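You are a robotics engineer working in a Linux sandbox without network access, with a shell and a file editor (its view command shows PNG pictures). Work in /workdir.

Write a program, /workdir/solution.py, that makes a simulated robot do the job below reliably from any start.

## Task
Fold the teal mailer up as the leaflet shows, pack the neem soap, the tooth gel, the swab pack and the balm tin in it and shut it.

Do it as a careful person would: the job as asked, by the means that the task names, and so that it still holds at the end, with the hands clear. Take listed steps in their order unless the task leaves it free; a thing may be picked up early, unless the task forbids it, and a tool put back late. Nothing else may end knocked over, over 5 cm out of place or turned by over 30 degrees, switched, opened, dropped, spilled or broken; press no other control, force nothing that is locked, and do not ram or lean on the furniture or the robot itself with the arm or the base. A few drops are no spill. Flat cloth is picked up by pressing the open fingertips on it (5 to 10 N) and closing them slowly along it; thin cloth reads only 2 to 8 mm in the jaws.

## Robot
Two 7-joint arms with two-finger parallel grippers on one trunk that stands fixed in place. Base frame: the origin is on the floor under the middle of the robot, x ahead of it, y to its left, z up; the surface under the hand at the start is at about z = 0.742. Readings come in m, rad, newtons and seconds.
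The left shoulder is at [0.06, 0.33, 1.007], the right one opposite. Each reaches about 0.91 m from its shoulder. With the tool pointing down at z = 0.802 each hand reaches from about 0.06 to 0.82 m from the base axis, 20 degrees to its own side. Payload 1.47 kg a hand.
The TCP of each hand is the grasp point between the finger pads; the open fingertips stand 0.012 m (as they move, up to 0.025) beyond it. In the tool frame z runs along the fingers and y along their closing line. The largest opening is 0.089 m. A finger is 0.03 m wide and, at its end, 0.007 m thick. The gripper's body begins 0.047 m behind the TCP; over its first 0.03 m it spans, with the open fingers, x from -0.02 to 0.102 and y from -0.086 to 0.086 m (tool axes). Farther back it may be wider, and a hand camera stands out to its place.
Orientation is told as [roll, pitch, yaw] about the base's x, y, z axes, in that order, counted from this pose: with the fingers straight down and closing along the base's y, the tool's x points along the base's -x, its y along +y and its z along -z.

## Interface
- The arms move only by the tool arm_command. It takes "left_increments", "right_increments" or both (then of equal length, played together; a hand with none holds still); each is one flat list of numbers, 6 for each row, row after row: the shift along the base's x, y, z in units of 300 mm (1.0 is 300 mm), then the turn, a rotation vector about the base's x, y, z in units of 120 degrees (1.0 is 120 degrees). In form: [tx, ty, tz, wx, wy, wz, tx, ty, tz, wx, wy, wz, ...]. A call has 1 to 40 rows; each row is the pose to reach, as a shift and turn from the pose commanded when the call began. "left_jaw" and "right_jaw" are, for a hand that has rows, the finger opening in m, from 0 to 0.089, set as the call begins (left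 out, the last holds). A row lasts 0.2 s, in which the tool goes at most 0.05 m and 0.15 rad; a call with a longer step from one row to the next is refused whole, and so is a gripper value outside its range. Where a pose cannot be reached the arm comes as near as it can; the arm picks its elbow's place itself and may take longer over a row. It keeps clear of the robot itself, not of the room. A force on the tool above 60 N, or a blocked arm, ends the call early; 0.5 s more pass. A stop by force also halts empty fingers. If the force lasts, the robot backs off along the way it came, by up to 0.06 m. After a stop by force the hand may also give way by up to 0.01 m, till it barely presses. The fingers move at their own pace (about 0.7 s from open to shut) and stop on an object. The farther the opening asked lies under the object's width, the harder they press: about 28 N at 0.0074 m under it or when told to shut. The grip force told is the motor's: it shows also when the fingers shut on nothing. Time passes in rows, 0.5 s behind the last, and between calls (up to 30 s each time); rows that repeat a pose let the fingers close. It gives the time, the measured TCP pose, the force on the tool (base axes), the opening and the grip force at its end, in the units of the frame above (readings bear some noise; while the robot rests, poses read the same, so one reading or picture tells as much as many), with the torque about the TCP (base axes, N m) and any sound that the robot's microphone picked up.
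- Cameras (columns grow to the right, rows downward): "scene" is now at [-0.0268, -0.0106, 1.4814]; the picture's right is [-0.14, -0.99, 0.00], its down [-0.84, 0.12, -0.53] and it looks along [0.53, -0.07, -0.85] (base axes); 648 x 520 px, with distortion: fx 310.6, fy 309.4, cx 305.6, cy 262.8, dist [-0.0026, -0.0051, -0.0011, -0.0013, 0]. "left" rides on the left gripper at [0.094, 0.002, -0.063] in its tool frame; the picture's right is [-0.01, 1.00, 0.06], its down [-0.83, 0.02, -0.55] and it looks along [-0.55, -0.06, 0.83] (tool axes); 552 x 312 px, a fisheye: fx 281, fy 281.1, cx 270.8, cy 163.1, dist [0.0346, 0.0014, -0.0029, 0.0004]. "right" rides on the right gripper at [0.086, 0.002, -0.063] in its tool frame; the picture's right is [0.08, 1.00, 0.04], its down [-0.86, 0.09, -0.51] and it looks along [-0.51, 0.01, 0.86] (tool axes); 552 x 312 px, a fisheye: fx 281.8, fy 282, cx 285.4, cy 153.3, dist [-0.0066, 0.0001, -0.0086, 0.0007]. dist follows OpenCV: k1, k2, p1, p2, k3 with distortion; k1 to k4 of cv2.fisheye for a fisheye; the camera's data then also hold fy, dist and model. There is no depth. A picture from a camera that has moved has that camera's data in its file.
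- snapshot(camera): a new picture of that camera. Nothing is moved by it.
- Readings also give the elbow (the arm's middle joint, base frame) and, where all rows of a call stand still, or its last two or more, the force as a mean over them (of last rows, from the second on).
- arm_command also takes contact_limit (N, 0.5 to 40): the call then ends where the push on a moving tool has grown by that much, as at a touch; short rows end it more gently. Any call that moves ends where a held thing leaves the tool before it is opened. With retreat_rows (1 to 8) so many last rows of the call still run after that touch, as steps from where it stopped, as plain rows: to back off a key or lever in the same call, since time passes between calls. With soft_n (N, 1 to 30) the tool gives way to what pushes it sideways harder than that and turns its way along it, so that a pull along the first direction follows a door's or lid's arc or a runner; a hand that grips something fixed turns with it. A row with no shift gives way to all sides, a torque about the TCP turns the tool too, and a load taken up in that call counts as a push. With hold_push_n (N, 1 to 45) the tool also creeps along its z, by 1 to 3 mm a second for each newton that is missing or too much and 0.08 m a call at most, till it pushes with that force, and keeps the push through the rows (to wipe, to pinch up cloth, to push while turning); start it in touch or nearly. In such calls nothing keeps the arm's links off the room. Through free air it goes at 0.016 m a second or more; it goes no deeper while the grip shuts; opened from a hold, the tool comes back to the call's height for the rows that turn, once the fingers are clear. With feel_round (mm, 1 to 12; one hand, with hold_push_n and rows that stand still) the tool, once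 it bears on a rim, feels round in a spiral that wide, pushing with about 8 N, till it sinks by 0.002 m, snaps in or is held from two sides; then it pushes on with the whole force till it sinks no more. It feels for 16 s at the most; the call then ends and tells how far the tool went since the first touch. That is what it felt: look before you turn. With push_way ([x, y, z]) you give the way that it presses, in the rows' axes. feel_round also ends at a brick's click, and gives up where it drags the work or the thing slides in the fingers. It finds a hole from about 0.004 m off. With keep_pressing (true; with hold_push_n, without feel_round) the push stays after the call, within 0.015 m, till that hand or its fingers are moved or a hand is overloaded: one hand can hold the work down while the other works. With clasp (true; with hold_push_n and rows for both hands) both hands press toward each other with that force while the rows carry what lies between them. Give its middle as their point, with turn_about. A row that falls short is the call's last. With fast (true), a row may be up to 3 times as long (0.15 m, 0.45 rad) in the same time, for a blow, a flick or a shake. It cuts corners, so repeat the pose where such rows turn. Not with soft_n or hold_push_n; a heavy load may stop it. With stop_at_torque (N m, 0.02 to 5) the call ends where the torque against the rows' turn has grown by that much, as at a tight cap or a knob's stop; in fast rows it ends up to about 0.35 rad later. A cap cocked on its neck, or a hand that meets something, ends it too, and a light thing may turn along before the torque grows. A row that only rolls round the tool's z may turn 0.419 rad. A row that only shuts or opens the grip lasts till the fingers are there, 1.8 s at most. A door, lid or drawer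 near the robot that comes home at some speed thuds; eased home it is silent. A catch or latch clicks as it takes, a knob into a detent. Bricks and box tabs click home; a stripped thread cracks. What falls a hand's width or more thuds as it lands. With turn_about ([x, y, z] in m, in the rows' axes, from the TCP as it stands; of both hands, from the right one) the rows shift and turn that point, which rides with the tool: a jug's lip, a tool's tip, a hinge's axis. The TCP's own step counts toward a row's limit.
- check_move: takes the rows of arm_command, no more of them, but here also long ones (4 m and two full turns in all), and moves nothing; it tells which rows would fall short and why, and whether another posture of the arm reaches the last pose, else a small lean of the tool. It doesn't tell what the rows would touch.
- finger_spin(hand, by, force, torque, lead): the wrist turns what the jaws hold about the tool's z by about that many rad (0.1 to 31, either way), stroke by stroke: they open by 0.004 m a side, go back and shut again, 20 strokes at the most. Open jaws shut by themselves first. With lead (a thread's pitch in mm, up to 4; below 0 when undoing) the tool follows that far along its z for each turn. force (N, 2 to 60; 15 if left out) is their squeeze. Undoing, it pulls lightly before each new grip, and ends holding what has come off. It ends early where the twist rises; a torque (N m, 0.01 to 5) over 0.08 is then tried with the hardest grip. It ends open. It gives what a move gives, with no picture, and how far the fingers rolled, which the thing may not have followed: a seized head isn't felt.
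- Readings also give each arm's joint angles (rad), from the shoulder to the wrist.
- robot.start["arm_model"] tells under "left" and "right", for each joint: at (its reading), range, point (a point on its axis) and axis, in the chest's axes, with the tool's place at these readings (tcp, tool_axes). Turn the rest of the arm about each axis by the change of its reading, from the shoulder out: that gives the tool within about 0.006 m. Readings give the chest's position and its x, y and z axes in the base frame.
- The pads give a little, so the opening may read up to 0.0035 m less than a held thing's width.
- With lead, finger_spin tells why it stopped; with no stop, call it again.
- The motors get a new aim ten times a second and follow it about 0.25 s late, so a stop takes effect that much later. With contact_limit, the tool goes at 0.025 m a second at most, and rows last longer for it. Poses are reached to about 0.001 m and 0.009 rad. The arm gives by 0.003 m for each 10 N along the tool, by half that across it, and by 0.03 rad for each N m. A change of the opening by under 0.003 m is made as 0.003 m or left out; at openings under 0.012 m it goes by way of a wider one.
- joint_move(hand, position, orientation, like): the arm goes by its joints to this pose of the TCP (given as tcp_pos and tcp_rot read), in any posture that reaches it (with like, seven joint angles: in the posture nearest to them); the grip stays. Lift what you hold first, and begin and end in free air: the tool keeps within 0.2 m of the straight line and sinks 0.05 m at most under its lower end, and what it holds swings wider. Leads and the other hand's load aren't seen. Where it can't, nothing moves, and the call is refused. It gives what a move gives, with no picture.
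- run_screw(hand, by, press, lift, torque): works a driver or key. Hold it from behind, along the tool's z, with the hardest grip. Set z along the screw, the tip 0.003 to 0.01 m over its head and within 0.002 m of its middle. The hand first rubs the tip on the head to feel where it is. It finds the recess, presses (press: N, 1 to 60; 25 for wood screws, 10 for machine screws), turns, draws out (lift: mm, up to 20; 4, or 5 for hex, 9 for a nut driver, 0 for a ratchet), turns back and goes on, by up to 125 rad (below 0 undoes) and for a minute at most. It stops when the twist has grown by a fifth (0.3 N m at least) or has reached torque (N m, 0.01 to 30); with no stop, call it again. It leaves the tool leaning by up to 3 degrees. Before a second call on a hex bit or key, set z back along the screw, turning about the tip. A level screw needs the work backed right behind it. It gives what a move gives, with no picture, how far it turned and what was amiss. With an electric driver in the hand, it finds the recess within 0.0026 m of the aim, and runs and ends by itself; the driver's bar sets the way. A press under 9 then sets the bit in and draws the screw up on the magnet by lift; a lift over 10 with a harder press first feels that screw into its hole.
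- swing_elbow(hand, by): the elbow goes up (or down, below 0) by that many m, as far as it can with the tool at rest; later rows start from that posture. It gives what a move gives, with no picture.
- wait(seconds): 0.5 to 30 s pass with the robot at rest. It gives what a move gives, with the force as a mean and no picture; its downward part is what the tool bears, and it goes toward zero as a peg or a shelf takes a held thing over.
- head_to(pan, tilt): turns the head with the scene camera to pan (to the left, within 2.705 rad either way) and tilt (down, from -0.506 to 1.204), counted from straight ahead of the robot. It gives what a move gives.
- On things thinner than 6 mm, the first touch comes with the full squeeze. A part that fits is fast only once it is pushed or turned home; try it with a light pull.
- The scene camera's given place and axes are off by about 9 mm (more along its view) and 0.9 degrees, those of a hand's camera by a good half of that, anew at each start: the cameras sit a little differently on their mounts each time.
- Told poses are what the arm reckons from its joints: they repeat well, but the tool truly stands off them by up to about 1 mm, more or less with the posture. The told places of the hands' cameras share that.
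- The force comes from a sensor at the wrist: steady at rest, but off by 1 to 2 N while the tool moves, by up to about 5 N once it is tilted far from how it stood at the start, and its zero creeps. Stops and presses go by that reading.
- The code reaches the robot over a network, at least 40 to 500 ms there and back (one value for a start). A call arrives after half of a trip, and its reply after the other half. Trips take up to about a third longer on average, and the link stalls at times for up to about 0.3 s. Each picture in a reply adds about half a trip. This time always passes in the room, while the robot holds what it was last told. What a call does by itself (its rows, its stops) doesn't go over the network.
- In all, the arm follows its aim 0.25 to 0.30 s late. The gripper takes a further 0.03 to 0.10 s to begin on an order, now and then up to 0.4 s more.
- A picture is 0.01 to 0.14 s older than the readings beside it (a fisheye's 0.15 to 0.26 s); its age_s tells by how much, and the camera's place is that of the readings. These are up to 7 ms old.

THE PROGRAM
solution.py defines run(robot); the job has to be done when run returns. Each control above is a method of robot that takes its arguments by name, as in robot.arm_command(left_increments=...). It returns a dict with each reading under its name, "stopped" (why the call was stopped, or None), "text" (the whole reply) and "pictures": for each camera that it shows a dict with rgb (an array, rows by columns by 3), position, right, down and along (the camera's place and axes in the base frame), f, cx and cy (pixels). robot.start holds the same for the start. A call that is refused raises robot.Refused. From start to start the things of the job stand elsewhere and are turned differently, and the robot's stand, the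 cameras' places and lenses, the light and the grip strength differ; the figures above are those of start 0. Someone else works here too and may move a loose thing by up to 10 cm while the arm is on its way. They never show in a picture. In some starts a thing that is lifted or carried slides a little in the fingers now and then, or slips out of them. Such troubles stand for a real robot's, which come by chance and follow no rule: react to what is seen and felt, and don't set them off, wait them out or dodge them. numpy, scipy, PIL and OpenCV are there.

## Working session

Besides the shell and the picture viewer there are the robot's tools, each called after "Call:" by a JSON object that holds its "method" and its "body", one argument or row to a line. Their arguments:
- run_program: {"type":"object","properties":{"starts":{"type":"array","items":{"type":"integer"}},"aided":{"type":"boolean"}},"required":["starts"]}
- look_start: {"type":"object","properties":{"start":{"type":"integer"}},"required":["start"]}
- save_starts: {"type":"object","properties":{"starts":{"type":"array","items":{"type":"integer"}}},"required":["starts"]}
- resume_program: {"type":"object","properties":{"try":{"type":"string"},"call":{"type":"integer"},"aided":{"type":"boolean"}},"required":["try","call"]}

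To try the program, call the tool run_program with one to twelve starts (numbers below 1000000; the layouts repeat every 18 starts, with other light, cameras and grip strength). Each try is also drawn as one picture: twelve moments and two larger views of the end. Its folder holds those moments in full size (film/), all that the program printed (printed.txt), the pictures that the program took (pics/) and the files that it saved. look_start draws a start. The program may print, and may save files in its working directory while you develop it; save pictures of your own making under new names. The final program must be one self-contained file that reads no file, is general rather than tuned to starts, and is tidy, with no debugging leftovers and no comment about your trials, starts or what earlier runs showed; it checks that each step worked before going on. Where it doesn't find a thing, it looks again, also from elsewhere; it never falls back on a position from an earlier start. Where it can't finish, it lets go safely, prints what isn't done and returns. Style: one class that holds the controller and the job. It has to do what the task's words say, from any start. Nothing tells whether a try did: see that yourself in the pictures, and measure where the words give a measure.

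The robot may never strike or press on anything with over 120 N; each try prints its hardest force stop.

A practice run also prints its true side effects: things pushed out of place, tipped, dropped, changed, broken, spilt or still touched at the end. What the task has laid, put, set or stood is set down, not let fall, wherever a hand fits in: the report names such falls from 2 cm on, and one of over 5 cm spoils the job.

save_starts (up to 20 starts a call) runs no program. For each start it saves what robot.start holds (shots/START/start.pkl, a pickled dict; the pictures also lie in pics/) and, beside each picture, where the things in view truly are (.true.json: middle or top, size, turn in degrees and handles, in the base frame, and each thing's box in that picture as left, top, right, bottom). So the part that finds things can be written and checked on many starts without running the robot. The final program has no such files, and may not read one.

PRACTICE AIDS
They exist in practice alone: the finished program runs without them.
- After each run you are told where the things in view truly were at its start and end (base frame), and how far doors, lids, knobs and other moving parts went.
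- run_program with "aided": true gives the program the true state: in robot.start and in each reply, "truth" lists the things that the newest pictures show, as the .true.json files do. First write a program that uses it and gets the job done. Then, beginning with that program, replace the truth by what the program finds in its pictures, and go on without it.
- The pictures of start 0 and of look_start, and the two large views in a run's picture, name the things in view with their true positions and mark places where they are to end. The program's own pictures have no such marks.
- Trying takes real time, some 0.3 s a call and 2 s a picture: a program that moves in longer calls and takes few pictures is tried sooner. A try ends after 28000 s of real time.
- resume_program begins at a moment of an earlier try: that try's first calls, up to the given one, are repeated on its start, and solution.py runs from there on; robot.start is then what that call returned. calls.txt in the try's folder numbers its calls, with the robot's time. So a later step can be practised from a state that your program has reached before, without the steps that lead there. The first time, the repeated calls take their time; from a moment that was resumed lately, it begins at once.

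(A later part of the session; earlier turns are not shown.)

```bash
cd /workdir && cat src/e_goods.py src/f_slide.py src/y_job.py
```

```text
    # ------------------------------------------------------------------ handling goods

    def find_goods(self, names):
        """Rough poses of goods on the table, by the head camera and, for those it misses, the hand cameras."""
        self.stand_back()
        goods = self.spot_goods(self.snap("scene"), names)
        for s, x in ((RIGHT, 420), (LEFT, 420), (RIGHT, 560), (LEFT, 560)):
            if len(goods) < len(names):
                self.swing(s, pose((x, -300 * s, self.table + 280), -25 * s * Z) @ DOWN)
                self.go(s, jaw=OPEN, hold=2)
                goods = {**self.spot_goods(self.snap(HANDS[s]), names), **goods}
                self.stand_back(s)
        for name in names:
            if name not in goods:
                raise RuntimeError(f"the {name} was not found")
        return goods

    def reachable(self, s, goal):
        joints, miss = self.posture(s, goal)
        return miss < 1 and 0.35 < joints[3] < 2.8 and abs(joints[6]) < 2.9

    def room_for_fingers(self, name, goods, yaw):
        """The gap between the open fingers, at this yaw round a good, and the other goods."""
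        out = np.abs(cos_sin(yaw) if name != TIN else U[:2]) @ self.sizes[name][:2] / 2 + 7
        fingers = [(side * (out + u), v, 0) for side in (1, -1) for u in (0, FINGER_SHANK) for v in (-FINGER_HALF, 0, FINGER_HALF)]
        fingers = apply(goods[name] @ pose(turn=yaw * Z), fingers)
        return min([(abs(apply(np.linalg.inv(place), fingers)[:, :2]) - self.sizes[other][:2] / 2).max(axis=1).min()
                    for other, place in goods.items() if other != name] + [15])

    def look_at(self, s, name, good, yaw, lean, floor):
        """A good's exact pose and size by a hand camera, from another side if it has moved or glares."""
        for aside in (0, 70, -70, 0, 70, -70):
            self.swing(s, good @ pose(turn=yaw * Z) @ tool(aside, -1.5 * lean, 95, lean=(0, -lean), opening=OPEN))
            self.go(s, jaw=OPEN, hold=2)
            shot = self.snap(HANDS[s])
            seen = self.spot_goods(shot, [name], floor).get(name)
            if seen is None:
                continue
            turn = 0 if name == TIN else (heading(seen) - heading(good) + 90) % 180 - 90
            seen = pose(seen[:3, 3] - good[:3, 3]) @ good @ pose(turn=turn * Z)
            seen, size, share = self.fit_good(shot, name, seen, (6, 6, 0, 0, 0, 10, 5))
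            moved, good = np.linalg.norm(between(good, seen)[0]), seen
            if moved < 15 and share > 0.65:
                return good, size
        raise RuntimeError(f"the {name} could not be made out")

    def pick(self, s, name, good, grip, floor=0.0):
        """Take a good and lift it a little; returns its pose in the hand.

        grip is (yaw, lean toward the camera, shift toward the camera, depth of the fingertips).
        """
        yaw, lean, offset, depth = grip
        good, size = self.look_at(s, name, good, yaw, lean, floor)
        width = size[0] if name == TIN or yaw % 180 == 0 else size[1]
        grasp = good @ pose(turn=yaw * Z) @ tool(0, -offset, size[2] - depth, lean=(0, -lean), opening=width)
        self.go(s, pose(25 * Z) @ grasp, jaw=width + 14)
        self.reach(s, grasp)
        self.sizes[name] = size * (Z + (U + V) * self.squeeze(s, name, width) / width)
        self.carrying = s
        self.go(s, pose(30 * Z) @ grasp, step=12, hold=1)
        return np.linalg.inv(grasp) @ good

    def squeeze(self, s, name, width):
        """Close by small steps until the jaws just hold, so that a light carton is not crushed; returns its width."""
        jaw = min(width + 6.5, OPEN - JAW_STEP)
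        for _ in range(12):
            self.go(s, jaw=jaw, hold=2)
            force = self.reading[HANDS[s] + "_grip_force"]
            if self.opening(s) > jaw + 5 or self.opening(s) > jaw + 2.5 and force < 3.3:
                continue  # the jaws are still on their way
            if force > 3.3:
                return self.opening(s) + (0.35 * force if name in (SWABS, GEL) else 0.5)
            if jaw < width - 8:
                break
            if force > 1.3:
                self.go(s, jaw=jaw + JAW_STEP, hold=1)
                jaw += JAW_STEP / 2
            jaw -= JAW_STEP
        raise RuntimeError(f"the jaws did not take the {name}")

    def release(self, s, by):
        if self.carrying == s:
            self.carrying = None
        self.go(s, jaw=self.opening(s) + by, hold=2)

    def parking_space(self, name, goods):
        """For each cell of GRID, how much room a good lying there leaves to the work and to the other goods."""
        x, y = GRID[..., 0], GRID[..., 1]
        ahead = x - self.bench()[0, 3]
        taken = (abs(y) < 270) | ((y < 0) & (y > -350) & (ahead > 150))
        for box in self.route()[::3]:
            taken |= cv2.dilate(self.footprint(box), np.ones((11, 11))) > 0
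        radius = {key: np.linalg.norm(size[:2]) / 2 for key, size in self.sizes.items()}
        room = CELL * cv2.distanceTransform((~taken).astype(np.uint8), cv2.DIST_L2, 5)
        for other, place in goods.items():
            if other != name:
                room = np.minimum(room, np.hypot(x - place[0, 3], y - place[1, 3]) - radius[other] - 20)
        stretch = np.hypot(x - SHOULDERS[LEFT][0], abs(y) - SHOULDERS[LEFT][1])
        return np.min([room - radius[name], stretch - 350, 660 - stretch], axis=0)

    def park(self, name, goods):
        """Put a good aside on the nearest bare spot that is out of the way."""
        good = goods[name]
        s = LEFT if good[1, 3] > 0 else RIGHT
        view = cv2.GaussianBlur(self.from_above(self.snap("scene"), 0), (0, 0), 1)
        rough = cv2.morphologyEx(view, cv2.MORPH_GRADIENT, np.ones((3, 3))).max(axis=2) > 0.12 * view.max(axis=2)
        way = np.linalg.norm(GRID[..., :2] - good[:2, 3], axis=2)
        bare = CELL * cv2.distanceTransform((~rough | (way < 70)).astype(np.uint8), cv2.DIST_L2, 5) > 60
        inward = GRID[..., 0] - self.edge(GRID[..., 1])
        free = bare & (self.parking_space(name, goods) > 12) & (abs(inward - 200) < 135) & (abs(GRID[..., 1] + 400 * s) < 115)
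        if not free.any():
            raise RuntimeError(f"there is no room to put the {name} aside")
        shift = (GRID[free][way[free].argmin()] - good[:3, 3]) * (1, 1, 0)
        yaws = {TIN: range(0, 360, 30), SOAP: (90, 270, 0, 180)}.get(name, (90, 270))
        yaws = sorted(yaws, key=lambda yaw: abs((heading(good) + yaw + 90 * s + 180) % 360 - 180) / 90
                      - self.room_for_fingers(name, goods, yaw))
        grips = ((yaw, lean, 0, 12 - abs(lean) / 8) for lean in (0, 25, -25) for yaw in yaws
                 if all(self.reachable(s, pose(move) @ good @ pose(turn=yaw * Z) @ tool(0, 0, 8, lean=(0, -lean)))
                        for move in (0 * Z, 90 * Z, shift)))
        grip = next(grips, None)
        if grip is None:
            raise RuntimeError(f"the {name} is out of reach")
        held = self.pick(s, name, good, grip)
        shift += (good[:3, 3] - (self.aim[s] @ held)[:3, 3]) * (1, 1, 0)
        self.go(s, pose(shift) @ self.aim[s], step=25)
        self.go(s, pose(-30 * Z) @ self.aim[s], step=6)
        self.release(s, 12)
        self.go(s, pose(90 * Z) @ self.aim[s])

    def make_room(self, names):
        """Put aside each good that lies in the way of the work or is hard to get at."""
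        for _ in range(3 * len(names)):
            goods = self.find_goods(names)
            cells = {name: tuple(np.round((place[:2, 3] - GRID[0, 0, :2]) / CELL).astype(int)) for name, place in goods.items()}
            awkward = [name for name in names if self.parking_space(name, goods)[cells[name]] < 0]
            if not awkward:
                return goods
            self.park(min(awkward, key=lambda name: self.parking_space(name, {})[cells[name]]), goods)
        raise RuntimeError("the goods could not be put aside")

    # ------------------------------------------------------------------ sliding the flat blank

    def upright_frame(self, x, y):
        return pose((x, y, self.table), -90 * Z)

    def brink(self):
        """Where the blank's front wall overhangs the table, so that a finger gets under it."""
        x = self.edge(15) + 64
        return self.upright_frame(x, np.interp(x, (320, 400), (70, 30)))

    def bench(self):
        """Where the mailer stands for the rest of the job: farther out once its lid is off the table."""
        roomy = min(self.edge(0) + 190, 470) if self.angles["back"] > 60 else 405
        return self.upright_frame(max(roomy, *(self.edge([-150, 150]) + 75)), 0)

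    def route(self):
        """Poses by which the flat blank gets to the brink: to the middle, round, then forward; none once it is there."""
        goal, yaw = self.brink(), heading(self.box)
        if self.angles["front"] > 40 or abs(yaw) < 5 and np.all(abs(goal - self.box)[:2, 3] < (11, 20)):
            return []
        stops = [(apply(self.box, HUB), yaw)]
        if abs(yaw) > 6:
            ahead = (max(goal[0, 3], 405) + HUB[1], max(self.edge(0) + 180, 440))
            stops += [((np.interp(abs(turned), (5, 50), ahead), 0, self.table), turned) for turned in (yaw, np.clip(yaw, -50, 50), 0)]
        stops = [np.array([*place, turned]) for place, turned in stops + [(apply(goal, HUB), 0)]]
        steps = [step for a, b in zip(stops, stops[1:])
                 for step in np.linspace(a, b, 1 + int(np.ceil(np.linalg.norm((b - a) * (1, 1, 1, 3.6)) / 8)))[1:]]
        return [pose(step[:3], (step[3] - 90) * Z) @ pose(-HUB) for step in stops[:1] + steps]

    def stroke_length(self, route, corners):
        """How many poses of the route the hands can follow with their fingers in these corners."""
        only_pushes = min(corners[LEFT][1], corners[RIGHT][1]) > 0
        for count, box in enumerate(route):
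            tips = {s: apply(box, (*corners[s], 0)) for s in HANDS}
            for s, tip in tips.items():
                before = apply(route[max(count - 1, 0)], (*corners[s], 0))
                inward, inward_before = tip[0] - self.edge(tip[1]), before[0] - self.edge(before[1])
                if (tips[LEFT][1] - tips[RIGHT][1] < 130 or not 320 < np.linalg.norm((tip - SHOULDERS[s])[:2]) < 690
                        or -25 < inward_before < min(inward - 0.5, -5) or only_pushes and (tip - before) @ box[:3, 1] > 0.5):
                    return count
        return len(route)

    def slide_to_brink(self):
        """Slide and turn the blank with a finger of each hand in an inner corner of its outline."""
        pairs = [{s: (s * 153, 71) for s in HANDS}]
        pairs += [{s: (side * u, v), -s: (-side * 153, -71)} for u, v in ((153, 71), (92, 221)) for side in (1, -1) for s in HANDS]
        for _ in range(10):
            self.stand_back()
            self.locate()
            self.make_room(list(SIZES))
            route = self.route()
            if not route:
                return
            corners = max(pairs, key=lambda pair: self.stroke_length(route, pair))
            route = route[:self.stroke_length(route, corners)]
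            if len(route) < 2:
                break
            midway = heading(route[0] + route[-1])
            yaws = {s: 180 * round((-135 * s - midway) / 180) for s in HANDS}

            def finger(s, box, z, gap=0):
                return box @ tool(*(corners[s] + gap * np.sign(corners[s])), z, yaw=yaws[s])

            for s in HANDS:
                self.swing(s, finger(s, self.box, 90, 4))
            self.move({s: [finger(s, self.box, 15, 4)] for s in HANDS}, dict.fromkeys(HANDS, 0), step=20)
            self.move({s: [finger(s, self.box, -1, 4)] for s in HANDS}, step=4)
            if max(self.fingertips(s)[2] for s in HANDS) < self.table + 1.8:
                self.move({s: [finger(s, box, -1) for box in route] for s in HANDS}, step=8.5, hold=1)
                self.box = route[-1]
            self.move({s: [finger(s, self.box, 15, 3), finger(s, self.box, 90, 4)] for s in HANDS})
        raise RuntimeError("the blank could not be brought to the table's edge")


    # ------------------------------------------------------------------ the job

    def let_go(self):
        """Set down what is carried, open the jaws and draw both hands clear."""
        for s in HANDS:
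            if self.fingertips(s)[2] > self.table + 220:
                continue
            try:
                if self.carrying == s:
                    self.go(s, pose((self.table - self.fingertips(s)[2]) * Z) @ self.aim[s], step=4, touch=3)
                self.release(s, 14)
                backed = self.aim[s] @ pose(-90 * Z)
                self.go(s, backed, pose(40 * Z) @ backed, step=15)
            except RuntimeError as trouble:
                self.carrying = None
                print(f"while letting go: {trouble}")
        self.stand_back()

    def attempt(self, step, *arguments):
        """Run a step; if it goes wrong, let go and try it again."""
        for tries_left in range(TRIES - 1, -1, -1):
            try:
                return step(*arguments)
            except RuntimeError as trouble:
                self.let_go()
                if not tries_left:
                    raise
                print(f"{trouble}; trying again")

    def plan(self):
        """The steps of the job: what each achieves, its method and its arguments."""
        return [("finding the mailer", self.survey),
                ("folding the front wall", self.fold_front),
                ("lifting the lid", self.lift_lid),
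                ("folding the back wall", self.fold_back),
                *((f"folding the {HANDS[s]} ears", self.fold_ears, s) for s in (RIGHT, LEFT)),
                *((f"locking the {HANDS[s]} wall", self.fold_side, s) for s in (LEFT, RIGHT)),
                *((f"packing the {name}", self.pack, name) for name in GRIPS),
                ("folding the tuck flap", self.fold_flap),
                *((f"folding the {HANDS[s]} wing", self.fold_wing, s) for s in (RIGHT, LEFT)),
                ("shutting the lid", self.shut_lid),
                ("taking the hands away", self.stand_back)]

    def run(self):
        steps = self.plan()
        try:
            while steps:
                self.attempt(*steps[0][1:])
                del steps[0]
            print("The mailer is folded, packed and shut.")
        except RuntimeError as trouble:
            print(f"Stopped: {trouble}.  Not done: {', '.join(step[0] for step in steps)}.")


def run(robot):
    MailerJob(robot).run()
```

```bash
cd /workdir && cat src/g_fold.py
```

```text
    # ------------------------------------------------------------------ folding the tray

    def pressing(self, u, v, z, **how):
        """at() for a hand that holds the card down: it draws back as it presses, so as not to shove."""
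        return self.at(u, v + 0.4 * min(z - BOARD, 0), z, **how)

    @staticmethod
    def wall_states(wall):
        return [{wall: angle, **{(wall + " ear", s): -15 * (angle > 80) for s in HANDS}} for angle in (0, 15, 32, 50, 70, 87)]

    def fold_front(self):
        """The left hand holds the floor down; a right finger lifts the overhanging wall and bends it over."""
        def hold(z):
            return self.pressing(0, 25, z, yaw=180, lean=(-30, 12), spot=(FINGER_HALF, -FINGER_TIP, 0))

        def under(angle):
            c, n = cos_sin(angle)
            if angle > 80:
                return self.at(25, -END - 40 * c - 1.5 * n, 1.5 + 40 * n - 1.5 * c, yaw=180, lean=(8, 0),
                               spot=(FINGER_HALF, FINGER_TIP, 0))
            return self.at(25, -END - 48.5 * c, 1.5 + 48.5 * n, yaw=180, lean=(8, -np.interp(angle, (20, 60), (20, 0))),
                           spot=(FINGER_HALF, 0, -np.interp(angle, (0, 50), (28, 10))))

        self.slide_to_brink()
        self.swing(LEFT, hold(100))
        self.go(LEFT, hold(20), jaw=0, step=25)
        self.go(LEFT, hold(-14), step=5, hold=2)
        self.confirm_place()
        self.swing(RIGHT, self.at(50, -125, 90, yaw=180, lean=(8, 0)))
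        self.go(RIGHT, self.shifted(under(0), v=-17, z=40), jaw=0, step=25)
        self.reach(RIGHT, self.shifted(under(0), v=-15))
        self.go(RIGHT, *map(under, range(0, 156, 5)), step=10, hold=DWELL)
        self.go(RIGHT, *map(under, range(135, 64, -10)))
        self.move({LEFT: [hold(100)], RIGHT: [self.shifted(self.aim[RIGHT], u=20, v=-10, z=80)]})
        self.stand_back()
        self.locate(*self.wall_states("front"))
        if self.angles["front"] < 72:
            raise RuntimeError("the front wall does not stand")

    def take_front(self, s, lean=35):
        """Grip the front wall, leaning out of the other hand's way, and set the mailer on the bench."""
        def grip(z):
            return self.box @ about((0, -END, BOARD / 2), tilt * U) @ tool(30 * s, -END, z, yaw=-90 * s, lean=(lean * s, 0))

        # A loose wall is held just short of upright; a locked one is held high, clear of the goods.
        tilt, height = (2, 26) if self.angles["front"] != 90 else (0, 36)
        self.swing(s, self.beside(s, grip(70)))
        self.locate()
        self.go(s, grip(70), jaw=40)
        self.reach(s, grip(height))
        self.go(s, jaw=0, hold=3)
        if not 1 < self.opening(s) < 2 * BOARD:
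            raise RuntimeError("the front wall is not in the jaws")
        self.confirm_place()
        goal, self.box = self.bench() @ np.linalg.inv(self.box) @ self.aim[s], self.bench()
        self.go(s, pose(4 * Z) @ self.aim[s], pose(4 * Z) @ goal, pose(-2 * Z) @ goal, step=20)

    def leave_front(self, s):
        self.go(s, pose(2 * Z) @ self.aim[s], jaw=30, hold=2)
        self.withdraw(s, pose(55 * Z) @ self.aim[s])

    def lever(self, angle):
        """The right fingers, nearly level, behind the lid when the back wall is at this angle."""
        c, n = cos_sin(angle + min(0.8 * angle, 10))
        clear = 1.5 + max(7 * n + 15 * abs(c), 13 * n + 8 * abs(c)) + 8 * max(c, 0)
        v, z = (END, 1.5) + WALL * cos_sin(angle) + (122 * c + clear * n, 122 * n - clear * c)
        return self.at(62, v, z, yaw=-90, lean=(70, 0))

    def lift_lid(self):
        """Tip the blank by its front wall to get the right fingers under the lid, and break the back crease."""
        def hold(z):
            return self.pressing(0, 2, z, yaw=90, lean=(-15, 0), spot=-FINGER_HALF * U)

        self.take_front(LEFT, lean=5)
        held = np.linalg.inv(self.box) @ pose(2 * Z) @ self.aim[LEFT]
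        self.go(LEFT, self.box @ about(-150 * U, -20 * V) @ held, step=20)
        self.swing(RIGHT, self.at(200, 200, 130, yaw=-90, lean=(55, 0)))
        self.go(RIGHT, *(self.at(u, 227, 32, yaw=-90, lean=(70, 0)) for u in (150, 62)), jaw=0, step=25, hold=1)
        self.go(LEFT, self.box @ about(-END * V, 11 * U) @ held, step=20, hold=1)
        self.go(LEFT, jaw=40, hold=3)
        self.go(LEFT, pose(55 * Z) @ self.aim[LEFT])
        self.go(LEFT, hold(75), hold(25), jaw=0)
        self.go(LEFT, hold(-8), step=4, hold=2)
        self.go(RIGHT, *map(self.lever, range(20, 76, 5)), hold=2)
        self.go(RIGHT, *map(self.lever, range(65, 20, -10)), self.shifted(self.lever(25), u=120))
        self.withdraw(LEFT, hold(80))
        self.inspect(*self.wall_states("back"))
        if self.angles["back"] < 24:
            raise RuntimeError("the lid was not lifted")

    def fold_back(self):
        """Lever the back wall over by the lid, then press it down near its crease until it stays upright."""
        def hold(z):
            return self.pressing(-186, 0, z, yaw=90, lean=(-35, 0), opening=70, spot=-FINGER_HALF * U)

        def press(angle, along):
            c, n = cos_sin(angle)
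            return self.at(0, END + along * c + 1.5 * n, 1.5 + along * n - 1.5 * c, yaw=-90,
                           lean=(np.interp(along, (70, 110, 140), (10, 30, 60)), 0), spot=(-FINGER_HALF, -FINGER_TIP, 0))

        if np.linalg.norm(between(self.box, self.bench())[0]) > 20:
            self.take_front(LEFT)
            self.leave_front(LEFT)
        self.come_in(LEFT, hold(20), jaw=70)
        self.go(LEFT, hold(-7), step=4, hold=2)
        self.confirm_place()
        start = int(self.angles["back"]) - 10
        inward = [press(134, along) for along in (140, 110, 70, 40)]
        self.swing(RIGHT, self.shifted(self.lever(start), u=120, z=30))
        self.go(RIGHT, self.shifted(self.lever(start), u=100), jaw=0)
        self.go(RIGHT, *map(self.lever, range(start, 131, 4)), *inward, step=20)
        for angle in range(160, 190, 2):
            self.go(RIGHT, press(angle, 40), step=5, hold=1)
            if self.measured(RIGHT)[2, 3] - self.sag[RIGHT] < press(self.overbend, 40)[2, 3]:
                break
        self.go(RIGHT, hold=DWELL)
        self.go(RIGHT, *inward[::-1], *map(self.lever, range(120, 60, -10)))
        self.withdraw(RIGHT, self.shifted(self.lever(60), u=130))
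        self.withdraw(LEFT, hold(40))
        self.inspect(*self.wall_states("back"))
        if self.angles["back"] < 86:
            self.overbend += 3 * (self.angles["back"] > 78)
            raise RuntimeError("the back wall does not stand")

    def fold_ears(self, s):
        """One hand holds the front wall; the other pushes the two ears on its side round."""
        def push(end, angle, gap=0):
            c, n = cos_sin(angle)
            along, clear = np.interp(angle, (90, 135), (32, 40)), 5.4 * abs(n) + 15 * abs(c) + 1.5 + gap
            return self.at(s * (SIDE_MIDDLE + along * c + clear * n), end * (54 - along * n + clear * c), 13,
                           yaw=-12 * s, lean=(48 * s, 0))

        self.take_front(-s)
        self.swing(s, self.beside(s, push(1, 0)))
        for end in (-1, 1):
            behind = self.shifted(push(end, -35, 18), v=25 * (end > 0))  # a back ear starts bent far back
            self.go(s, self.shifted(behind, u=70 * s), behind, jaw=0)
            self.go(s, *(push(end, angle) for angle in range(-30, 151, 15)), push(end, 157 + 2 * end), hold=DWELL)
            self.go(s, *(push(end, angle) for angle in range(120, 59, -20)), self.shifted(push(end, 60), u=50 * s))
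        self.withdraw(s)
        self.leave_front(-s)
        ears = ("front ear", s), ("back ear", s)
        self.inspect(*({ears[0]: front, ears[1]: back} for front in (89, -15) for back in (89, -15, -38)))
        if min(self.angles[ear] for ear in ears) < 65:
            raise RuntimeError(f"the {HANDS[s]} ears do not stand in")

    def right_back(self, s):
        """Nudge the back wall, which the ears' folding has pushed out, to just short of upright."""
        def behind_wing(u, gap):
            return self.at(u * s, END + 17 + gap, 105, yaw=-12 * s, lean=(48 * s, 0))

        self.come_in(s, behind_wing(190, 25), behind_wing(100, 25), jaw=0)
        self.go(s, behind_wing(100, 0), step=6, hold=3)
        self.withdraw(s, behind_wing(100, 25), behind_wing(190, 25))

    def raise_side(self, s):
        """The other hand, which holds the mailer, tips it so that a finger gets under this side and lifts it."""
        def under(angle, gap=0):
            c, n = cos_sin(angle)
            return self.at(s * (SIDE + gap + 103.5 * c), -3, 1.5 + 103.5 * n, yaw=-90 * s,
                           lean=(s * np.interp(angle, (30, 80), (35, 5)), 0),
                           spot=(FINGER_HALF, 0, -np.interp(angle, (15, 40), (8, 15))))

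        held = self.aim[-s]
        self.swing(s, self.beside(s, under(20)))
        self.go(-s, self.box @ about(-100 * s * U, -9 * s * V) @ np.linalg.inv(self.box) @ pose(2 * Z) @ held)
        self.go(s, under(16, 20), under(16, -3), jaw=0, step=20, hold=2)
        self.go(-s, pose(-2 * Z) @ held, step=4, hold=2)
        self.go(s, *map(under, range(20, 106, 5)), hold=2)
        self.go(s, *map(under, range(90, 39, -10)), under(40, 30))

    def astride(self, s, u, z, opening=36):
        """Jaws across a side wall, with the inner finger's pad at u."""
        return self.at(s * (u + opening / 2), -8, z, lean=(0, -6), opening=opening)

    def roll_side(self, s):
        """Roll the inner wall over the ears with one finger, then pinch it against the outer wall."""
        def arc(bend, outer=90):
            along = np.interp(bend, (0, 90), (42, 31.5))
            u, z = (SIDE, 1.5) + WALL * cos_sin(outer + 2) + along * cos_sin(outer + bend) + 1.5 * cos_sin(outer + bend - 90)
            return self.astride(s, u + FINGER_TIP, z)

        bent = int(np.clip(self.angles["top", s] + self.angles["inner", s] - 20, 0, 80))
        self.come_in(s, self.astride(s, 205, 62), jaw=36)
        self.go(s, *(arc(bent, outer) for outer in (42, 66, 90)), step=15, hold=2)
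        self.go(s, *map(arc, [*range(bent + 10, 90, 10), 90]), hold=2)
        self.go(s, self.astride(s, 72, 46), self.astride(s, 73, 20), step=5, hold=2)
        # Backing off straightens a finger that friction has curled; the pinch needs it at the wall's foot.
        self.go(s, self.astride(s, 68, 24), step=5, hold=1)
        self.go(s, self.astride(s, 64, 10, 44), jaw=44, step=5, hold=1)
        for width in (34, 26, 18):
            self.go(s, self.astride(s, 101 - width, 9, width), jaw=width, hold=2)
        self.go(s, self.astride(s, INSIDE_U + 1, 10, 10), jaw=0, hold=4)
        self.go(s, self.astride(s, INSIDE_U, 4, 10), hold=8)
        if self.opening(s) > 13:
            raise RuntimeError(f"the {HANDS[s]} wall did not roll over")

    def fold_side(self, s):
        """Raise and roll a side wall, and press it down until its tabs click into the floor."""
        creases = [(name, s) for name in ("outer", "top", "inner")]
        states = [dict(zip(creases, state)) for state in ((90, 90, 90), (50, 58, 45), (46, 10, 0), (0, 0, 0))]
        if self.angles["outer", s]:
            self.inspect(*states)
        self.take_front(-s)
        if self.angles["outer", s] < 35:
            self.raise_side(s)
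            self.angles.update(states[2])
        if self.angles["outer", s] < 90:
            if self.angles["outer", -s] < 90:
                self.right_back(s)
            self.roll_side(s)
            self.go(s, self.astride(s, INSIDE_U, 12, 10), jaw=24, hold=3)
            self.go(s, self.astride(s, INSIDE_U, 64, 10))
        else:
            self.come_in(s, self.astride(s, INSIDE_U, 80, 10))
        self.go(s, self.astride(s, INSIDE_U, 60, 10), jaw=0, hold=2)
        self.go(s, self.astride(s, INSIDE_U, 39, 10), step=3, hold=4)
        clicked = "click" in self.reading["text"]
        self.withdraw(s, self.astride(s, INSIDE_U, 80, 10))
        self.leave_front(-s)
        was_up = self.angles["outer", s] == 90
        self.inspect(*states)
        if self.angles["outer", s] < 90 or not (clicked or was_up):
            raise RuntimeError(f"the {HANDS[s]} wall did not lock")
        self.angles.update(dict.fromkeys(["front", "back", ("front ear", s), ("back ear", s)], 90))
```

```bash
cd /workdir && cat src/h_pack.py src/i_shut.py src/z_dev.py src/z_exp.py mk.py
```

```text
    # ------------------------------------------------------------------ packing

    def berth(self, name):
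        """Where a good's middle is set down, and the last bit of its way there, which ends at the walls."""
        length, width, _ = self.sizes[name]
        side = INSIDE_U - FINGER_SHANK - length / 2
        return np.array({SWABS: [(side + 2, INSIDE_V + 3 - width / 2, BOARD), (8, 11, 0)],
                         SOAP: [(-side - 1, INSIDE_V - 7 - self.sizes[SWABS][1], BOARD), (-8, 0, 0)],
                         TIN: [(side - 3, 2 - self.sizes[SWABS][1] / 2, BOARD), (4, 0, 0)],
                         GEL: [(length / 2 - 80, FINGER_SHANK - INSIDE_V + width / 2, BOARD), (0, -5, 0)]}[name])

    def check_hold(self, s, name, held):
        """Make sure that the good has neither dropped nor slid in the fingers."""
        expected = self.measured(s) @ held
        seen, _, share = self.fit_good(self.snap(HANDS[s]), name, expected, (3, 3, 3, 5, 5, 2, 0))
        shift, turn = between(expected, seen)
        print("  hold", shift, turn, share)
        if self.reading[HANDS[s] + "_grip_force"] < 2 or share < 0.3 or np.linalg.norm(shift) > 10 or np.linalg.norm(turn) > 20:
            raise RuntimeError(f"the {name} has slipped")

    def stow(self, s, name, good):
        """Carry a good from the table to its berth; the hand ends above the mailer."""
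        yaw, lean = -90 * s * (name == GEL), GRIPS[name][0]
        ways = [good @ pose(turn=turn * Z) for turn in range(0, 360, 30 if name == TIN else 180)]
        ways = [way for way in ways if self.reachable(s, way @ pose(turn=yaw * Z) @ tool(0, 0, 50, lean=(0, -lean)))]
        if not ways:
            raise RuntimeError(f"the {name} is out of reach")
        good = min(ways, key=lambda way: abs((heading(way) + yaw + 115 * s + 180) % 360 - 180))
        held = self.pick(s, name, good, (yaw, *GRIPS[name]))
        place, last_bit = self.berth(name)

        def bearing(position, turn=0):
            return self.box @ pose(position, turn * Z) @ np.linalg.inv(held)

        way_back = [self.aim[s]]
        try:
            self.go(s, bearing((230 * s, -20, 30), -45 * s * (name != GEL)), step=25, hold=2)
            self.locate()
            self.check_hold(s, name, held)
            way_back[:0] = bearing(place - last_bit + 62 * Z), pose(35 * Z) @ self.aim[s]
            self.go(s, *way_back[1::-1], step=20)
            self.reach(s, bearing(place - last_bit + 25 * Z))
            self.go(s, bearing(place + 25 * Z), step=4, hold=1)
            self.go(s, bearing(place), step=2.5, touch=3)
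        except RuntimeError:
            self.go(s, *way_back, step=20)
            raise
        self.release(s, 5)
        self.go(s, pose(75 * Z) @ self.aim[s], step=12)

    def spread(self, s, place, start, end):
        """Push a good along by opening the jaws between it and a wall, which keeps the mailer from sliding."""
        self.go(s, place(85, start), jaw=start, hold=1)
        self.reach(s, place(12, start))
        for opening in end - np.array([8, 0, 10]):
            self.go(s, place(11, opening), jaw=opening, hold=2)
        self.go(s, place(85, end - 10), step=20)

    def push_swabs_aside(self, s):
        """Leave just the room for the lid's wing between the swabs and their wall."""
        # The finger that let the swabs go has shown where that wall is.
        wall = apply(np.linalg.inv(self.box), self.fingertips(s))[0] + self.opening(s) / 2 + FINGER_SHANK
        self.box = self.shifted(self.box, u=wall - INSIDE_U - 3, v=3)
        gap = INSIDE_U + 81 - self.sizes[SWABS][0]
        self.spread(s, lambda z, opening: self.at(gap / 2 - INSIDE_U, 25, z, lean=(0, -17), opening=opening), gap - 55, gap - 30)

    def push_soap_back(self, s):
        """The soap was set down short of the back wall, so that the fingers kept clear of the swabs."""
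        u, v, _ = self.berth(SOAP)[0] - self.sizes[SOAP] * V / 2
        self.spread(s, lambda z, opening: self.at(u, (v - INSIDE_V + 0.7 * opening) / 2, z, yaw=-90 * s, opening=opening),
                    0, 2 * INSIDE_V - self.sizes[SOAP][1] - 30)

    def contents(self, s):
        """Look into the mailer from above and name the goods that lie in it."""
        self.go(s, self.at(10 * s, -20, 190), jaw=0)
        self.go(s, self.at(10 * s, -10, 190, yaw=-90 * s, lean=(15 * s, 0)), hold=3)
        shot, inside = self.snap(HANDS[s]), []
        self.box = self.fit_mailer([shot], self.box, self.angles)[0]
        for name, good in self.spot_goods(shot, SIZES, BOARD).items():
            good, size, _ = self.fit_good(shot, name, good, (6, 6, 0, 0, 0, 10, 0))
            local = np.linalg.inv(self.box) @ good
            reach = abs(local[:2, 3]) + (size[:2] if name == TIN else abs(local[:2, :3]) @ size) / 2
            print("  content", name, reach)
            if np.all(reach < (INSIDE_U + 6, INSIDE_V + 6)):
                inside.append(name)
        self.withdraw(s)
        return inside

    def pack(self, name):
        good = self.find_goods([name])[name]
        self.locate()
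        s = LEFT if good[1, 3] > self.box[1, 3] else RIGHT
        if np.any(abs((np.linalg.inv(self.box) @ good)[:2, 3]) > (INSIDE_U, INSIDE_V)):
            self.stow(s, name, good)
            if name == SWABS:
                self.push_swabs_aside(s)
            if name == SOAP:
                self.push_soap_back(s)
        if name not in self.contents(s) and name not in self.contents(-s):
            raise RuntimeError(f"the {name} is not in the mailer")

    # ------------------------------------------------------------------ the lid

    def fold_flap(self):
        """The right hand takes the tuck flap from the side and rolls it forward."""
        def grip(angle, u=68):
            return self.box @ about(crease, angle * U) @ tool(u, crease[1], crease[2] + 34, yaw=90, lean=(89, 0))

        self.inspect({"flap": 2, "lid": 2}, {"flap": 45, "lid": 2}, {"flap": 80, "lid": 2})
        crease, start = apply(self.panel_poses(np.eye(4), self.angles)["flap"], (0, FLAP[0][1], 0)), int(self.angles["flap"])
        self.take_front(LEFT)
        self.go(RIGHT, pose(70 * Z) @ self.aim[RIGHT], jaw=40)
        self.swing(RIGHT, grip(start, 230))
        self.go(RIGHT, grip(start, 110))
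        self.reach(RIGHT, grip(start))
        self.go(RIGHT, jaw=0, hold=3)
        if not 1 < self.opening(RIGHT) < 2 * BOARD:
            raise RuntimeError("the tuck flap is not in the jaws")
        self.go(RIGHT, *map(grip, range(start, 143, 5)), hold=DWELL)
        self.go(RIGHT, *map(grip, range(135, 80, -5)))
        self.go(RIGHT, jaw=30, hold=2)
        self.go(RIGHT, grip(85, 230))
        self.leave_front(LEFT)
        self.inspect({"flap": 80, "lid": 2}, {"flap": 2, "lid": 2})
        if self.angles["flap"] < 60:
            raise RuntimeError("the tuck flap does not stay folded")

    def fold_wing(self, s):
        """Push a wing round with one finger, then pinch it against the lid."""
        def fingers(u, ahead, opening=40):
            return self.at(s * u, END - ahead + opening / 2, 104, yaw=-90 * s, lean=(89 * s, 0), opening=opening)

        def arc(angle):
            c, n = cos_sin(angle)
            return fingers(WING[0][0] + 34 * c + 1.5 * n, 34 * n - 1.5 * c - FINGER_TIP)

        self.take_front(-s)
        self.come_in(s, fingers(160, -30), fingers(121, -25), jaw=40)
        self.go(s, *map(arc, range(10, 91, 10)), step=10, hold=1)
        self.go(s, fingers(72, 28), fingers(60, 21), fingers(46, 18), step=5, hold=1)
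        self.go(s, fingers(43, 19, 29), jaw=29, hold=1)
        self.go(s, fingers(40, self.pinch - 1.5, self.pinch), jaw=self.pinch, hold=DWELL)
        self.go(s, fingers(46, 58, 62), jaw=62, step=5, hold=2)
        self.withdraw(s, fingers(135, 58, 62))
        self.leave_front(-s)
        self.inspect({("wing", s): 89}, {("wing", s): 45}, {("wing", s): 2})
        if self.angles["wing", s] < 80:
            raise RuntimeError(f"the {HANDS[s]} wing does not stay folded")

    def on_lid(self, angle, radius=LID - 1.5):
        """The upright right hand on the lid when that is folded by this angle."""
        c, n = cos_sin(angle)
        return self.at(0, END - 2.5 - radius * n, RIM + radius * c, opening=40)

    def over_lid(self):
        self.go(RIGHT, pose(100 * Z) @ self.aim[RIGHT], jaw=40)
        self.swing(RIGHT, self.shifted(self.on_lid(0, 170), u=150))
        self.locate()
        self.go(RIGHT, self.on_lid(0, 170))

    def lower_lid(self):
        """Break the lid's crease, pressing on its top edge so that the mailer is not shoved; False if a wing catches."""
        start = 5 * int(max(self.angles["lid"], 0) / 5)
        self.over_lid()
        self.go(RIGHT, self.on_lid(start, 125))
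        self.go(RIGHT, self.on_lid(start), step=5, hold=1)
        free = not self.go(RIGHT, *map(self.on_lid, range(start + 5, 81, 5)), touch=12)
        if free:
            self.go(RIGHT, hold=DWELL)
            self.go(RIGHT, *map(self.on_lid, range(70, 29, -10)))
        self.go(RIGHT, self.on_lid(30, 150), self.shifted(self.on_lid(30, 150), u=200))
        return free

    def tuck_lid(self):
        """With the left hand behind the mailer, bend the flap in and steer it behind the front wall."""
        def backstop(u, gap, z):
            return self.at(u, END + gap, z, yaw=180, lean=(-18, 27), opening=56, spot=-FINGER_HALF * U)

        def over_crease(angle, along, lean=47.5, gap=0, opening=50):
            """The rear fingertip on the lid, this far from its hinge, and the front one on the flap."""
            return (self.box @ about((0, END, RIM), max(angle, start) * U)
                    @ tool(0, END + 1.5 + gap, RIM + along, yaw=-90, lean=(0, lean), opening=opening, spot=opening / 2 * V))

        start = self.angles["lid"]
        self.come_in(LEFT, backstop(-160, 30, 60), backstop(0, 25, 40), jaw=56, step=25)
        self.go(LEFT, backstop(0, 3, 33), step=8, hold=1)
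        self.swing(RIGHT, self.shifted(over_crease(start, 95, gap=8), u=200, z=50))
        self.confirm_place()
        self.go(RIGHT, self.shifted(over_crease(start, 95, gap=8), z=50), over_crease(start, 95, gap=8), jaw=50)
        self.go(RIGHT, over_crease(start, 74, gap=2), step=8, hold=1)
        self.go(RIGHT, over_crease(55, 66), over_crease(60, 56), over_crease(62, 51), over_crease(72, 51), step=3, hold=1)
        if self.opening(RIGHT) > 54:
            raise RuntimeError("the tuck flap catches on the front wall")
        self.go(RIGHT, over_crease(74, 51, 54), step=3, hold=1)
        self.go(RIGHT, over_crease(76, 51, 58, opening=58), jaw=58, hold=1)
        self.go(RIGHT, over_crease(80, 51, 80, opening=58), over_crease(89, 51, 98, opening=58), step=4, hold=DWELL)
        self.withdraw(RIGHT, pose(90 * Z) @ self.aim[RIGHT])
        self.withdraw(LEFT, backstop(0, 25, 45), backstop(-160, 30, 60))

    def press_lid(self):
        self.over_lid()
        self.go(RIGHT, pose(65 * Z) @ self.on_lid(90, 76))
        self.go(RIGHT, pose(-12 * Z) @ self.on_lid(90, 76), step=3, touch=8)
        self.go(RIGHT, hold=DWELL)
        if self.fingertips(RIGHT)[2] > self.table + RIM + 4:
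            raise RuntimeError("the lid does not go down all the way")
        self.withdraw(RIGHT, pose(90 * Z) @ self.aim[RIGHT])

    def shut_lid(self):
        states = [{"lid": angle} for angle in (2, 30, 40, 48, 56, 72, 81, 89)]
        self.inspect(*states)
        if self.angles["lid"] < 38:
            if not self.lower_lid():
                self.inspect(*states)
                for s in HANDS if self.angles["lid"] < 12 else ():
                    self.pinch -= 0.75
                    self.fold_wing(s)
                raise RuntimeError("a wing caught on its wall")
            self.inspect(*states)
        if 38 <= self.angles["lid"] < 66:
            self.tuck_lid()
            self.inspect(*states)
        if self.angles["lid"] >= 66:
            self.press_lid()
            self.inspect(*states)
        if self.angles["lid"] < 85:
            raise RuntimeError("the lid does not stay shut")

# ---- dev
import pickle, builtins, traceback, os, sys
np.set_printoptions(precision=1, suppress=True, linewidth=200)
_log = open('log.txt', 'w')
def print(*a): builtins.print(*a, file=_log, flush=True)
SH = {'front wall': 'FW', 'back wall': 'BW', 'lid': 'LID', 'tuck flap': 'TUCK', 'front ear': 'fe', 'back ear': 'be', 'outer wall': 'ow', 'wall top': 'wt', 'inner wall': 'iw', 'lid wing': 'wg'}
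KEEP = ('sag', 'mounts', 'table', 'edge', 'box', 'angles', 'sizes', 'carrying', 'aim', 'packed', 'layout', 'overbend', 'pinch')
class Dev(Exp, MailerJob):
    n = 0; truth = None; verbose = True
    def __init__(self, robot):
        super().__init__(robot); self.truth = robot.start.get('truth')
    def call(self, control, **kw):
        self.n += 1
        try: return super().call(control, **kw)
        finally:
            L = self.reading; self.truth = L.get('truth')
            fr = [f for f in traceback.extract_stack()[:-1] if f.name not in ('move', 'go', 'swing', 'call', 'stand_back', 'reach', 'withdraw', 'come_in')][-1]
            o = f'{self.n} {fr.name}:{fr.lineno} {control[:5]}'
            for s in (LEFT, RIGHT):
                h = HANDS[s]; q = L[h + '_joint angles']
                if self.box is not None and (h + '_increments' in kw or kw.get('hand') == h or np.linalg.norm(np.array(L[h + '_wrist_force']) - self.__dict__.setdefault('f0', {}).get(s, 0)) > 3):
                    F = self.box[:3, :3].T @ np.array(L.get(h + '_mean force', L[h + '_wrist_force'])); self.__dict__.setdefault('f0', {})[s] = np.array(L[h + '_wrist_force'])
                    o += f' {h[0].upper()}{np.round(apply(np.linalg.inv(self.box), self.fingertips(s)), 1).tolist()}F{np.round(F).astype(int).tolist()}w{self.opening(s):.0f}g{L[h + "_grip_force"]:.0f}'.replace(', ', ',')
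                if (h + '_increments' in kw or kw.get('hand') == h) and (q[3] > 2.82 or q[3] < 0.4 or max(abs(q[i]) for i in (0, 2, 4, 6)) > 2.95): o += f' NEAR{h[0]}' + '|'.join(f'{a:.1f}' for a in q)
            ex = [l for l in L['text'].splitlines() if not l.startswith(('clock', 'left_', 'right_', 'chest', 'head', 'left joints', 'right joints', 'stops so far'))]
            print(o, self.ang(), *[e[:60] for e in ex])
    def fresh(self, n, x):
        o = self.__dict__.setdefault('oldp', {})
        if n in o and abs(np.array(x) - o[n]).max() < 0.0015: return False
        o[n] = x; return True
    def true_box(self):
        T = {t['name']: t for t in self.truth or []}; m = T.get('teal mailer')
        return m and pose((*(np.array(m['centre'][:2]) * 1000), self.table), m['yaw'] * Z)
    def ang(self):
        o = []; m = ''
        if self.box is None: return ''
        for t in self.truth or []:
            n = t['name']
            if 'centre' in t and 'now' not in t:
                p = apply(np.linalg.inv(self.box), np.array(t['centre']) * 1000); y = t['yaw'] + 90 - heading(self.box)
                if n == 'teal mailer': m = f"M{np.round(p).astype(int).tolist()}y{(y + 180) % 360 - 180:.0f}t{t['tilt']} ".replace(', ', ',') * self.fresh(n, [*p / 1000, y / 1000, t['tilt'] / 1000]) + m
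                else:
                    if self.true_box() is not None: self.tb = self.true_box()
                    tb = self.__dict__.get('tb', self.box); p = apply(np.linalg.inv(tb), np.array(t['centre']) * 1000); y = t['yaw'] + 90 - heading(tb)
                if n != 'teal mailer' and abs(p[0]) < 150 and abs(p[1]) < 120 and self.angles['back'] and self.fresh(n, [*p / 2000, y / 2000, t['tilt'] / 3000]): m += f"{n[:4]}{np.round(p).astype(int).tolist()}y{(y + 90) % 180 - 90:.0f}t{t['tilt']} ".replace(', ', ',')
            if 'now' in t:
                n = n[12:]; k = ''
                if n.startswith(('left', 'right')): k = n[0].upper(); n = n.split(' ', 1)[1]
                k += SH[n]; old = self.__dict__.setdefault('old', {})
                if abs(t['now'] - old.get(k, 0)) > 1.5: o.append(f"{k}={t['now']:.0f}"); old[k] = t['now']
        return m + ' '.join(sorted(o))
    def snap(self, name):
        self.n += 1; real = self.robot; outer = self
        class Tap:
            def snapshot(_, camera):
                r = real.snapshot(camera=camera); outer.truth = r.get('truth')
                pickle.dump(dict(pic=r['pictures'][camera], name=camera, truth=outer.truth, state=outer.state()), open(f's{outer.n:03d}_{camera}.pkl', 'wb'))
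                return r
        self.robot = Tap()
        try: return super().snap(name)
        finally: self.robot = real
    def state(self): return {k: getattr(self, k) for k in KEEP + ('n',) if hasattr(self, k)}
    def mark(self, tag):
        pickle.dump(self.state(), open(f'state{self.n}.pkl', 'wb')); print(f'## {tag} call {self.n} t={self.reading["clock"]:.0f}')
    def attempt(self, step, *a):
        try: return super().attempt(step, *a)
        finally: self.mark(step.__name__ + ''.join(f' {x}' for x in a))
    def let_go(self):
        print('LETGO', sys.exc_info()[1], [f'{f.name}:{f.lineno}' for f in traceback.extract_tb(sys.exc_info()[2])][1:])
        super().let_go()
    first = 0; last = None
    def plan(self): return super().plan()[self.first:self.last]
    def part(self, first=0, last=None):
        self.first, self.last = first, last; self.run()
    def restore(self, blob):
        self.__dict__.update(pickle.loads(blob))
        if isinstance(self.pinch, dict): self.pinch = 21.0
    def fit_mailer(self, shots, box, creases):
        r = super().fit_mailer(shots, box, creases); self.__dict__.setdefault('shares', []).append(round(r[2], 2)); return r
    def fit_good(self, shot, name, good, spread):
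        r = super().fit_good(shot, name, good, spread)
        for t in self.truth or []:
            if t['name'] == name: print(f'  good {self.n} {name} err', apply(r[0], r[1] * Z / 2) - np.array(t['centre']) * 1000, f"{(heading(r[0]) - t['yaw']) % 180 - 90:.1f} t{t['tilt']}", 'size err', r[1] - np.array(t['size']) * 1000, f'share {r[2]:.2f}')
        return r
    def locate(self, *a, **k):
        self.shares = []
        try: return super().locate(*a, **k)
        finally:
            tb = self.true_box()
            print(f'  locate {self.n}', self.box[:2, 3], f'{heading(self.box):.1f}', '/'.join(f'{x*100:.0f}' for x in self.shares), '' if tb is None else f'err {(self.box - tb)[:2, 3]} {heading(self.box) - heading(tb):.1f}', [round(self.angles[c]) for c in ('back', *(a[0] if a else ()))], self.ang())
    def calibrate(self, shots):
        sh = super().calibrate(shots); tb = self.true_box()
        z = [t['foot_top_z'][0] for t in self.truth or [] if 'foot_top_z' in t]
        print('  calib', sh, f'table {self.table:.1f}', z[:1], f'sag {self.sag[1]:.1f}', '' if tb is None else f'err {(self.box - tb)[:2, 3]} {heading(self.box) - heading(tb):.1f}')
def run(robot):
    j = Dev(robot)
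    if STATE: j.restore(STATE)
    try: script(j)
    except RuntimeError as e: print('FAILED', e, traceback.format_exc().splitlines()[-9:-1:2])
    except Exception: print(traceback.format_exc())
    j.mark('end')
class Exp:
    def crush(self, s, seq, hold=2):
        for w in seq:
            self.go(s, jaw=w, hold=hold)
            print(f'>> cmd {w} open {self.opening(s):.2f} force {self.reading[HANDS[s] + "_grip_force"]:.2f} t {self.reading["clock"]:.1f}', 'crack' in self.reading['text'])
    def resync(self, n):
        self.n = n; self.aim = {s: pose(-self.sag[s] * Z) @ self.measured(s) for s in HANDS}
#!/usr/bin/env python3
"""mk.py final | mk.py 'stmt; stmt' [run call]"""
import sys,glob,py_compile
src=''.join(open(f).read() for f in sorted(glob.glob('/workdir/src/[a-y]_*.py')))
if sys.argv[1]!='final':
    src+=open('/workdir/src/z_exp.py').read()+open('/workdir/src/z_dev.py').read()
    blob=None
    if len(sys.argv)>2: blob=open(glob.glob(f'/workdir/runs/{sys.argv[2]}*/state{sys.argv[3]}.pkl')[0],'rb').read()
    src+=f'STATE = {blob!r}\ndef script(j):\n'
    for st in sys.argv[1].split(';'):
        st=st.strip(); src+=f'    j.{st}; j.mark({st!r})\n'
open('/workdir/solution.py','w').write(src); py_compile.compile('/workdir/solution.py',doraise=True)
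```

```bash
cd /workdir && ls runs | tail -12; ls runs/062*/ | head -30; cat runs/062*/log.txt | head -40; sed -n '/^38 /,/^52 /p' runs/061_start3/log.txt; grep -n "" runs/061_start3/calls.txt | sed -n '38,52p'
```

```text
059_start5
059_start8
060_start14
061_start1
061_start2
061_start3
061_start4
061_start6
061_start7
061_start8
061_start9
062_start3
calls.txt
film
film.png
log.txt
printed.txt
solution.py
state43.pkl
state77.pkl
## resync(43) call 43 t=73
44 crush:1382 arm_c R[264.9,-123.5,8.2]F[0,0,0]w32g0 M[0,0,2]y-0t0 
>> cmd 32.5 open 32.00 force 0.00 t 74.9 False
45 crush:1382 arm_c R[264.9,-123.5,8.0]F[0,0,0]w29g0 
>> cmd 29.4 open 29.20 force 0.10 t 76.4 False
46 crush:1382 arm_c R[264.9,-123.5,7.9]F[0,0,0]w26g0 
>> cmd 26.3 open 25.90 force 0.10 t 77.8 False
47 crush:1382 arm_c R[264.9,-123.5,8.1]F[0,0,0]w30g0 
>> cmd 30 open 30.10 force 0.00 t 79.2 False
48 crush:1382 arm_c R[264.9,-123.5,7.9]F[0,0,0]w26g2 
>> cmd 25.5 open 25.90 force 1.70 t 80.9 False
49 crush:1382 arm_c R[264.9,-123.5,8.1]F[0,0,0]w30g0 
>> cmd 30 open 29.50 force 0.00 t 82.5 False
50 crush:1382 arm_c R[264.9,-123.5,7.9]F[0,0,0]w26g2 
>> cmd 25 open 25.60 force 2.50 t 84.1 False
51 crush:1382 arm_c R[264.9,-123.5,8.1]F[0,0,0]w30g0 
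>> cmd 30 open 29.50 force 0.00 t 85.8 False
52 crush:1382 arm_c R[264.9,-123.5,7.9]F[0,0,0]w24g0  heard: crack stopped in row 3 (right hand): the held thing left the tool;
53 crush:1382 arm_c L[-361.3,-35.3,247.9]F[0,1,0]w89g0 R[265.0,-123.3,8.0]F[0,0,0]w24g0 
>> cmd 24.5 open 23.90 force 0.10 t 88.6 False
54 crush:1382 arm_c R[265.0,-123.3,8.3]F[0,0,0]w30g0 
>> cmd 30 open 30.10 force 0.00 t 90.2 False
55 crush:1382 arm_c R[265.0,-123.3,8.0]F[0,0,0]w24g0 
>> cmd 24 open 23.90 force 0.00 t 91.8 False
56 crush:1382 arm_c R[265.0,-123.4,8.3]F[0,0,0]w30g0 
>> cmd 30 open 30.10 force 0.10 t 93.4 False
57 crush:1382 arm_c R[265.0,-123.4,8.0]F[0,0,0]w23g0 
>> cmd 23.5 open 22.90 force 0.10 t 95.0 False
58 crush:1382 arm_c R[265.0,-123.4,8.0]F[0,0,0]w23g0 
>> cmd 23.5 open 22.90 force 0.00 t 96.5 False
59 crush:1382 arm_c R[265.0,-123.4,8.3]F[0,0,0]w30g0 
>> cmd 30 open 30.10 force 0.10 t 98.2 False
60 crush:1382 arm_c R[265.0,-123.4,8.0]F[0,0,0]w23g0 
>> cmd 23 open 22.90 force 0.00 t 99.8 False
61 crush:1382 arm_c R[265.0,-123.4,8.3]F[0,0,0]w30g0 
>> cmd 30 open 30.10 force 0.10 t 101.5 False
62 crush:1382 arm_c R[265.0,-123.4,8.0]F[0,0,0]w22g0 
>> cmd 22.5 open 22.00 force 0.10 t 103.1 False
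63 crush:1382 arm_c R[265.0,-123.3,8.3]F[0,0,0]w30g0 
>> cmd 30 open 30.10 force 0.00 t 104.7 False
38:38 64.9 s snapshot
39:39 68.2 s joint_move
40:40 69.8 s arm_command
41:41 70.1 s snapshot
42:42 71.5 s arm_command
43:43 73.3 s arm_command
44:44 74.9 s arm_command
45:45 76.4 s arm_command
46:46 77.8 s arm_command
47:47 79.8 s arm_command
48:48 80.8 s arm_command
49:49 83.0 s arm_command
50:50 84.6 s arm_command
51:51 86.8 s arm_command
52:52 88.6 s arm_command
```

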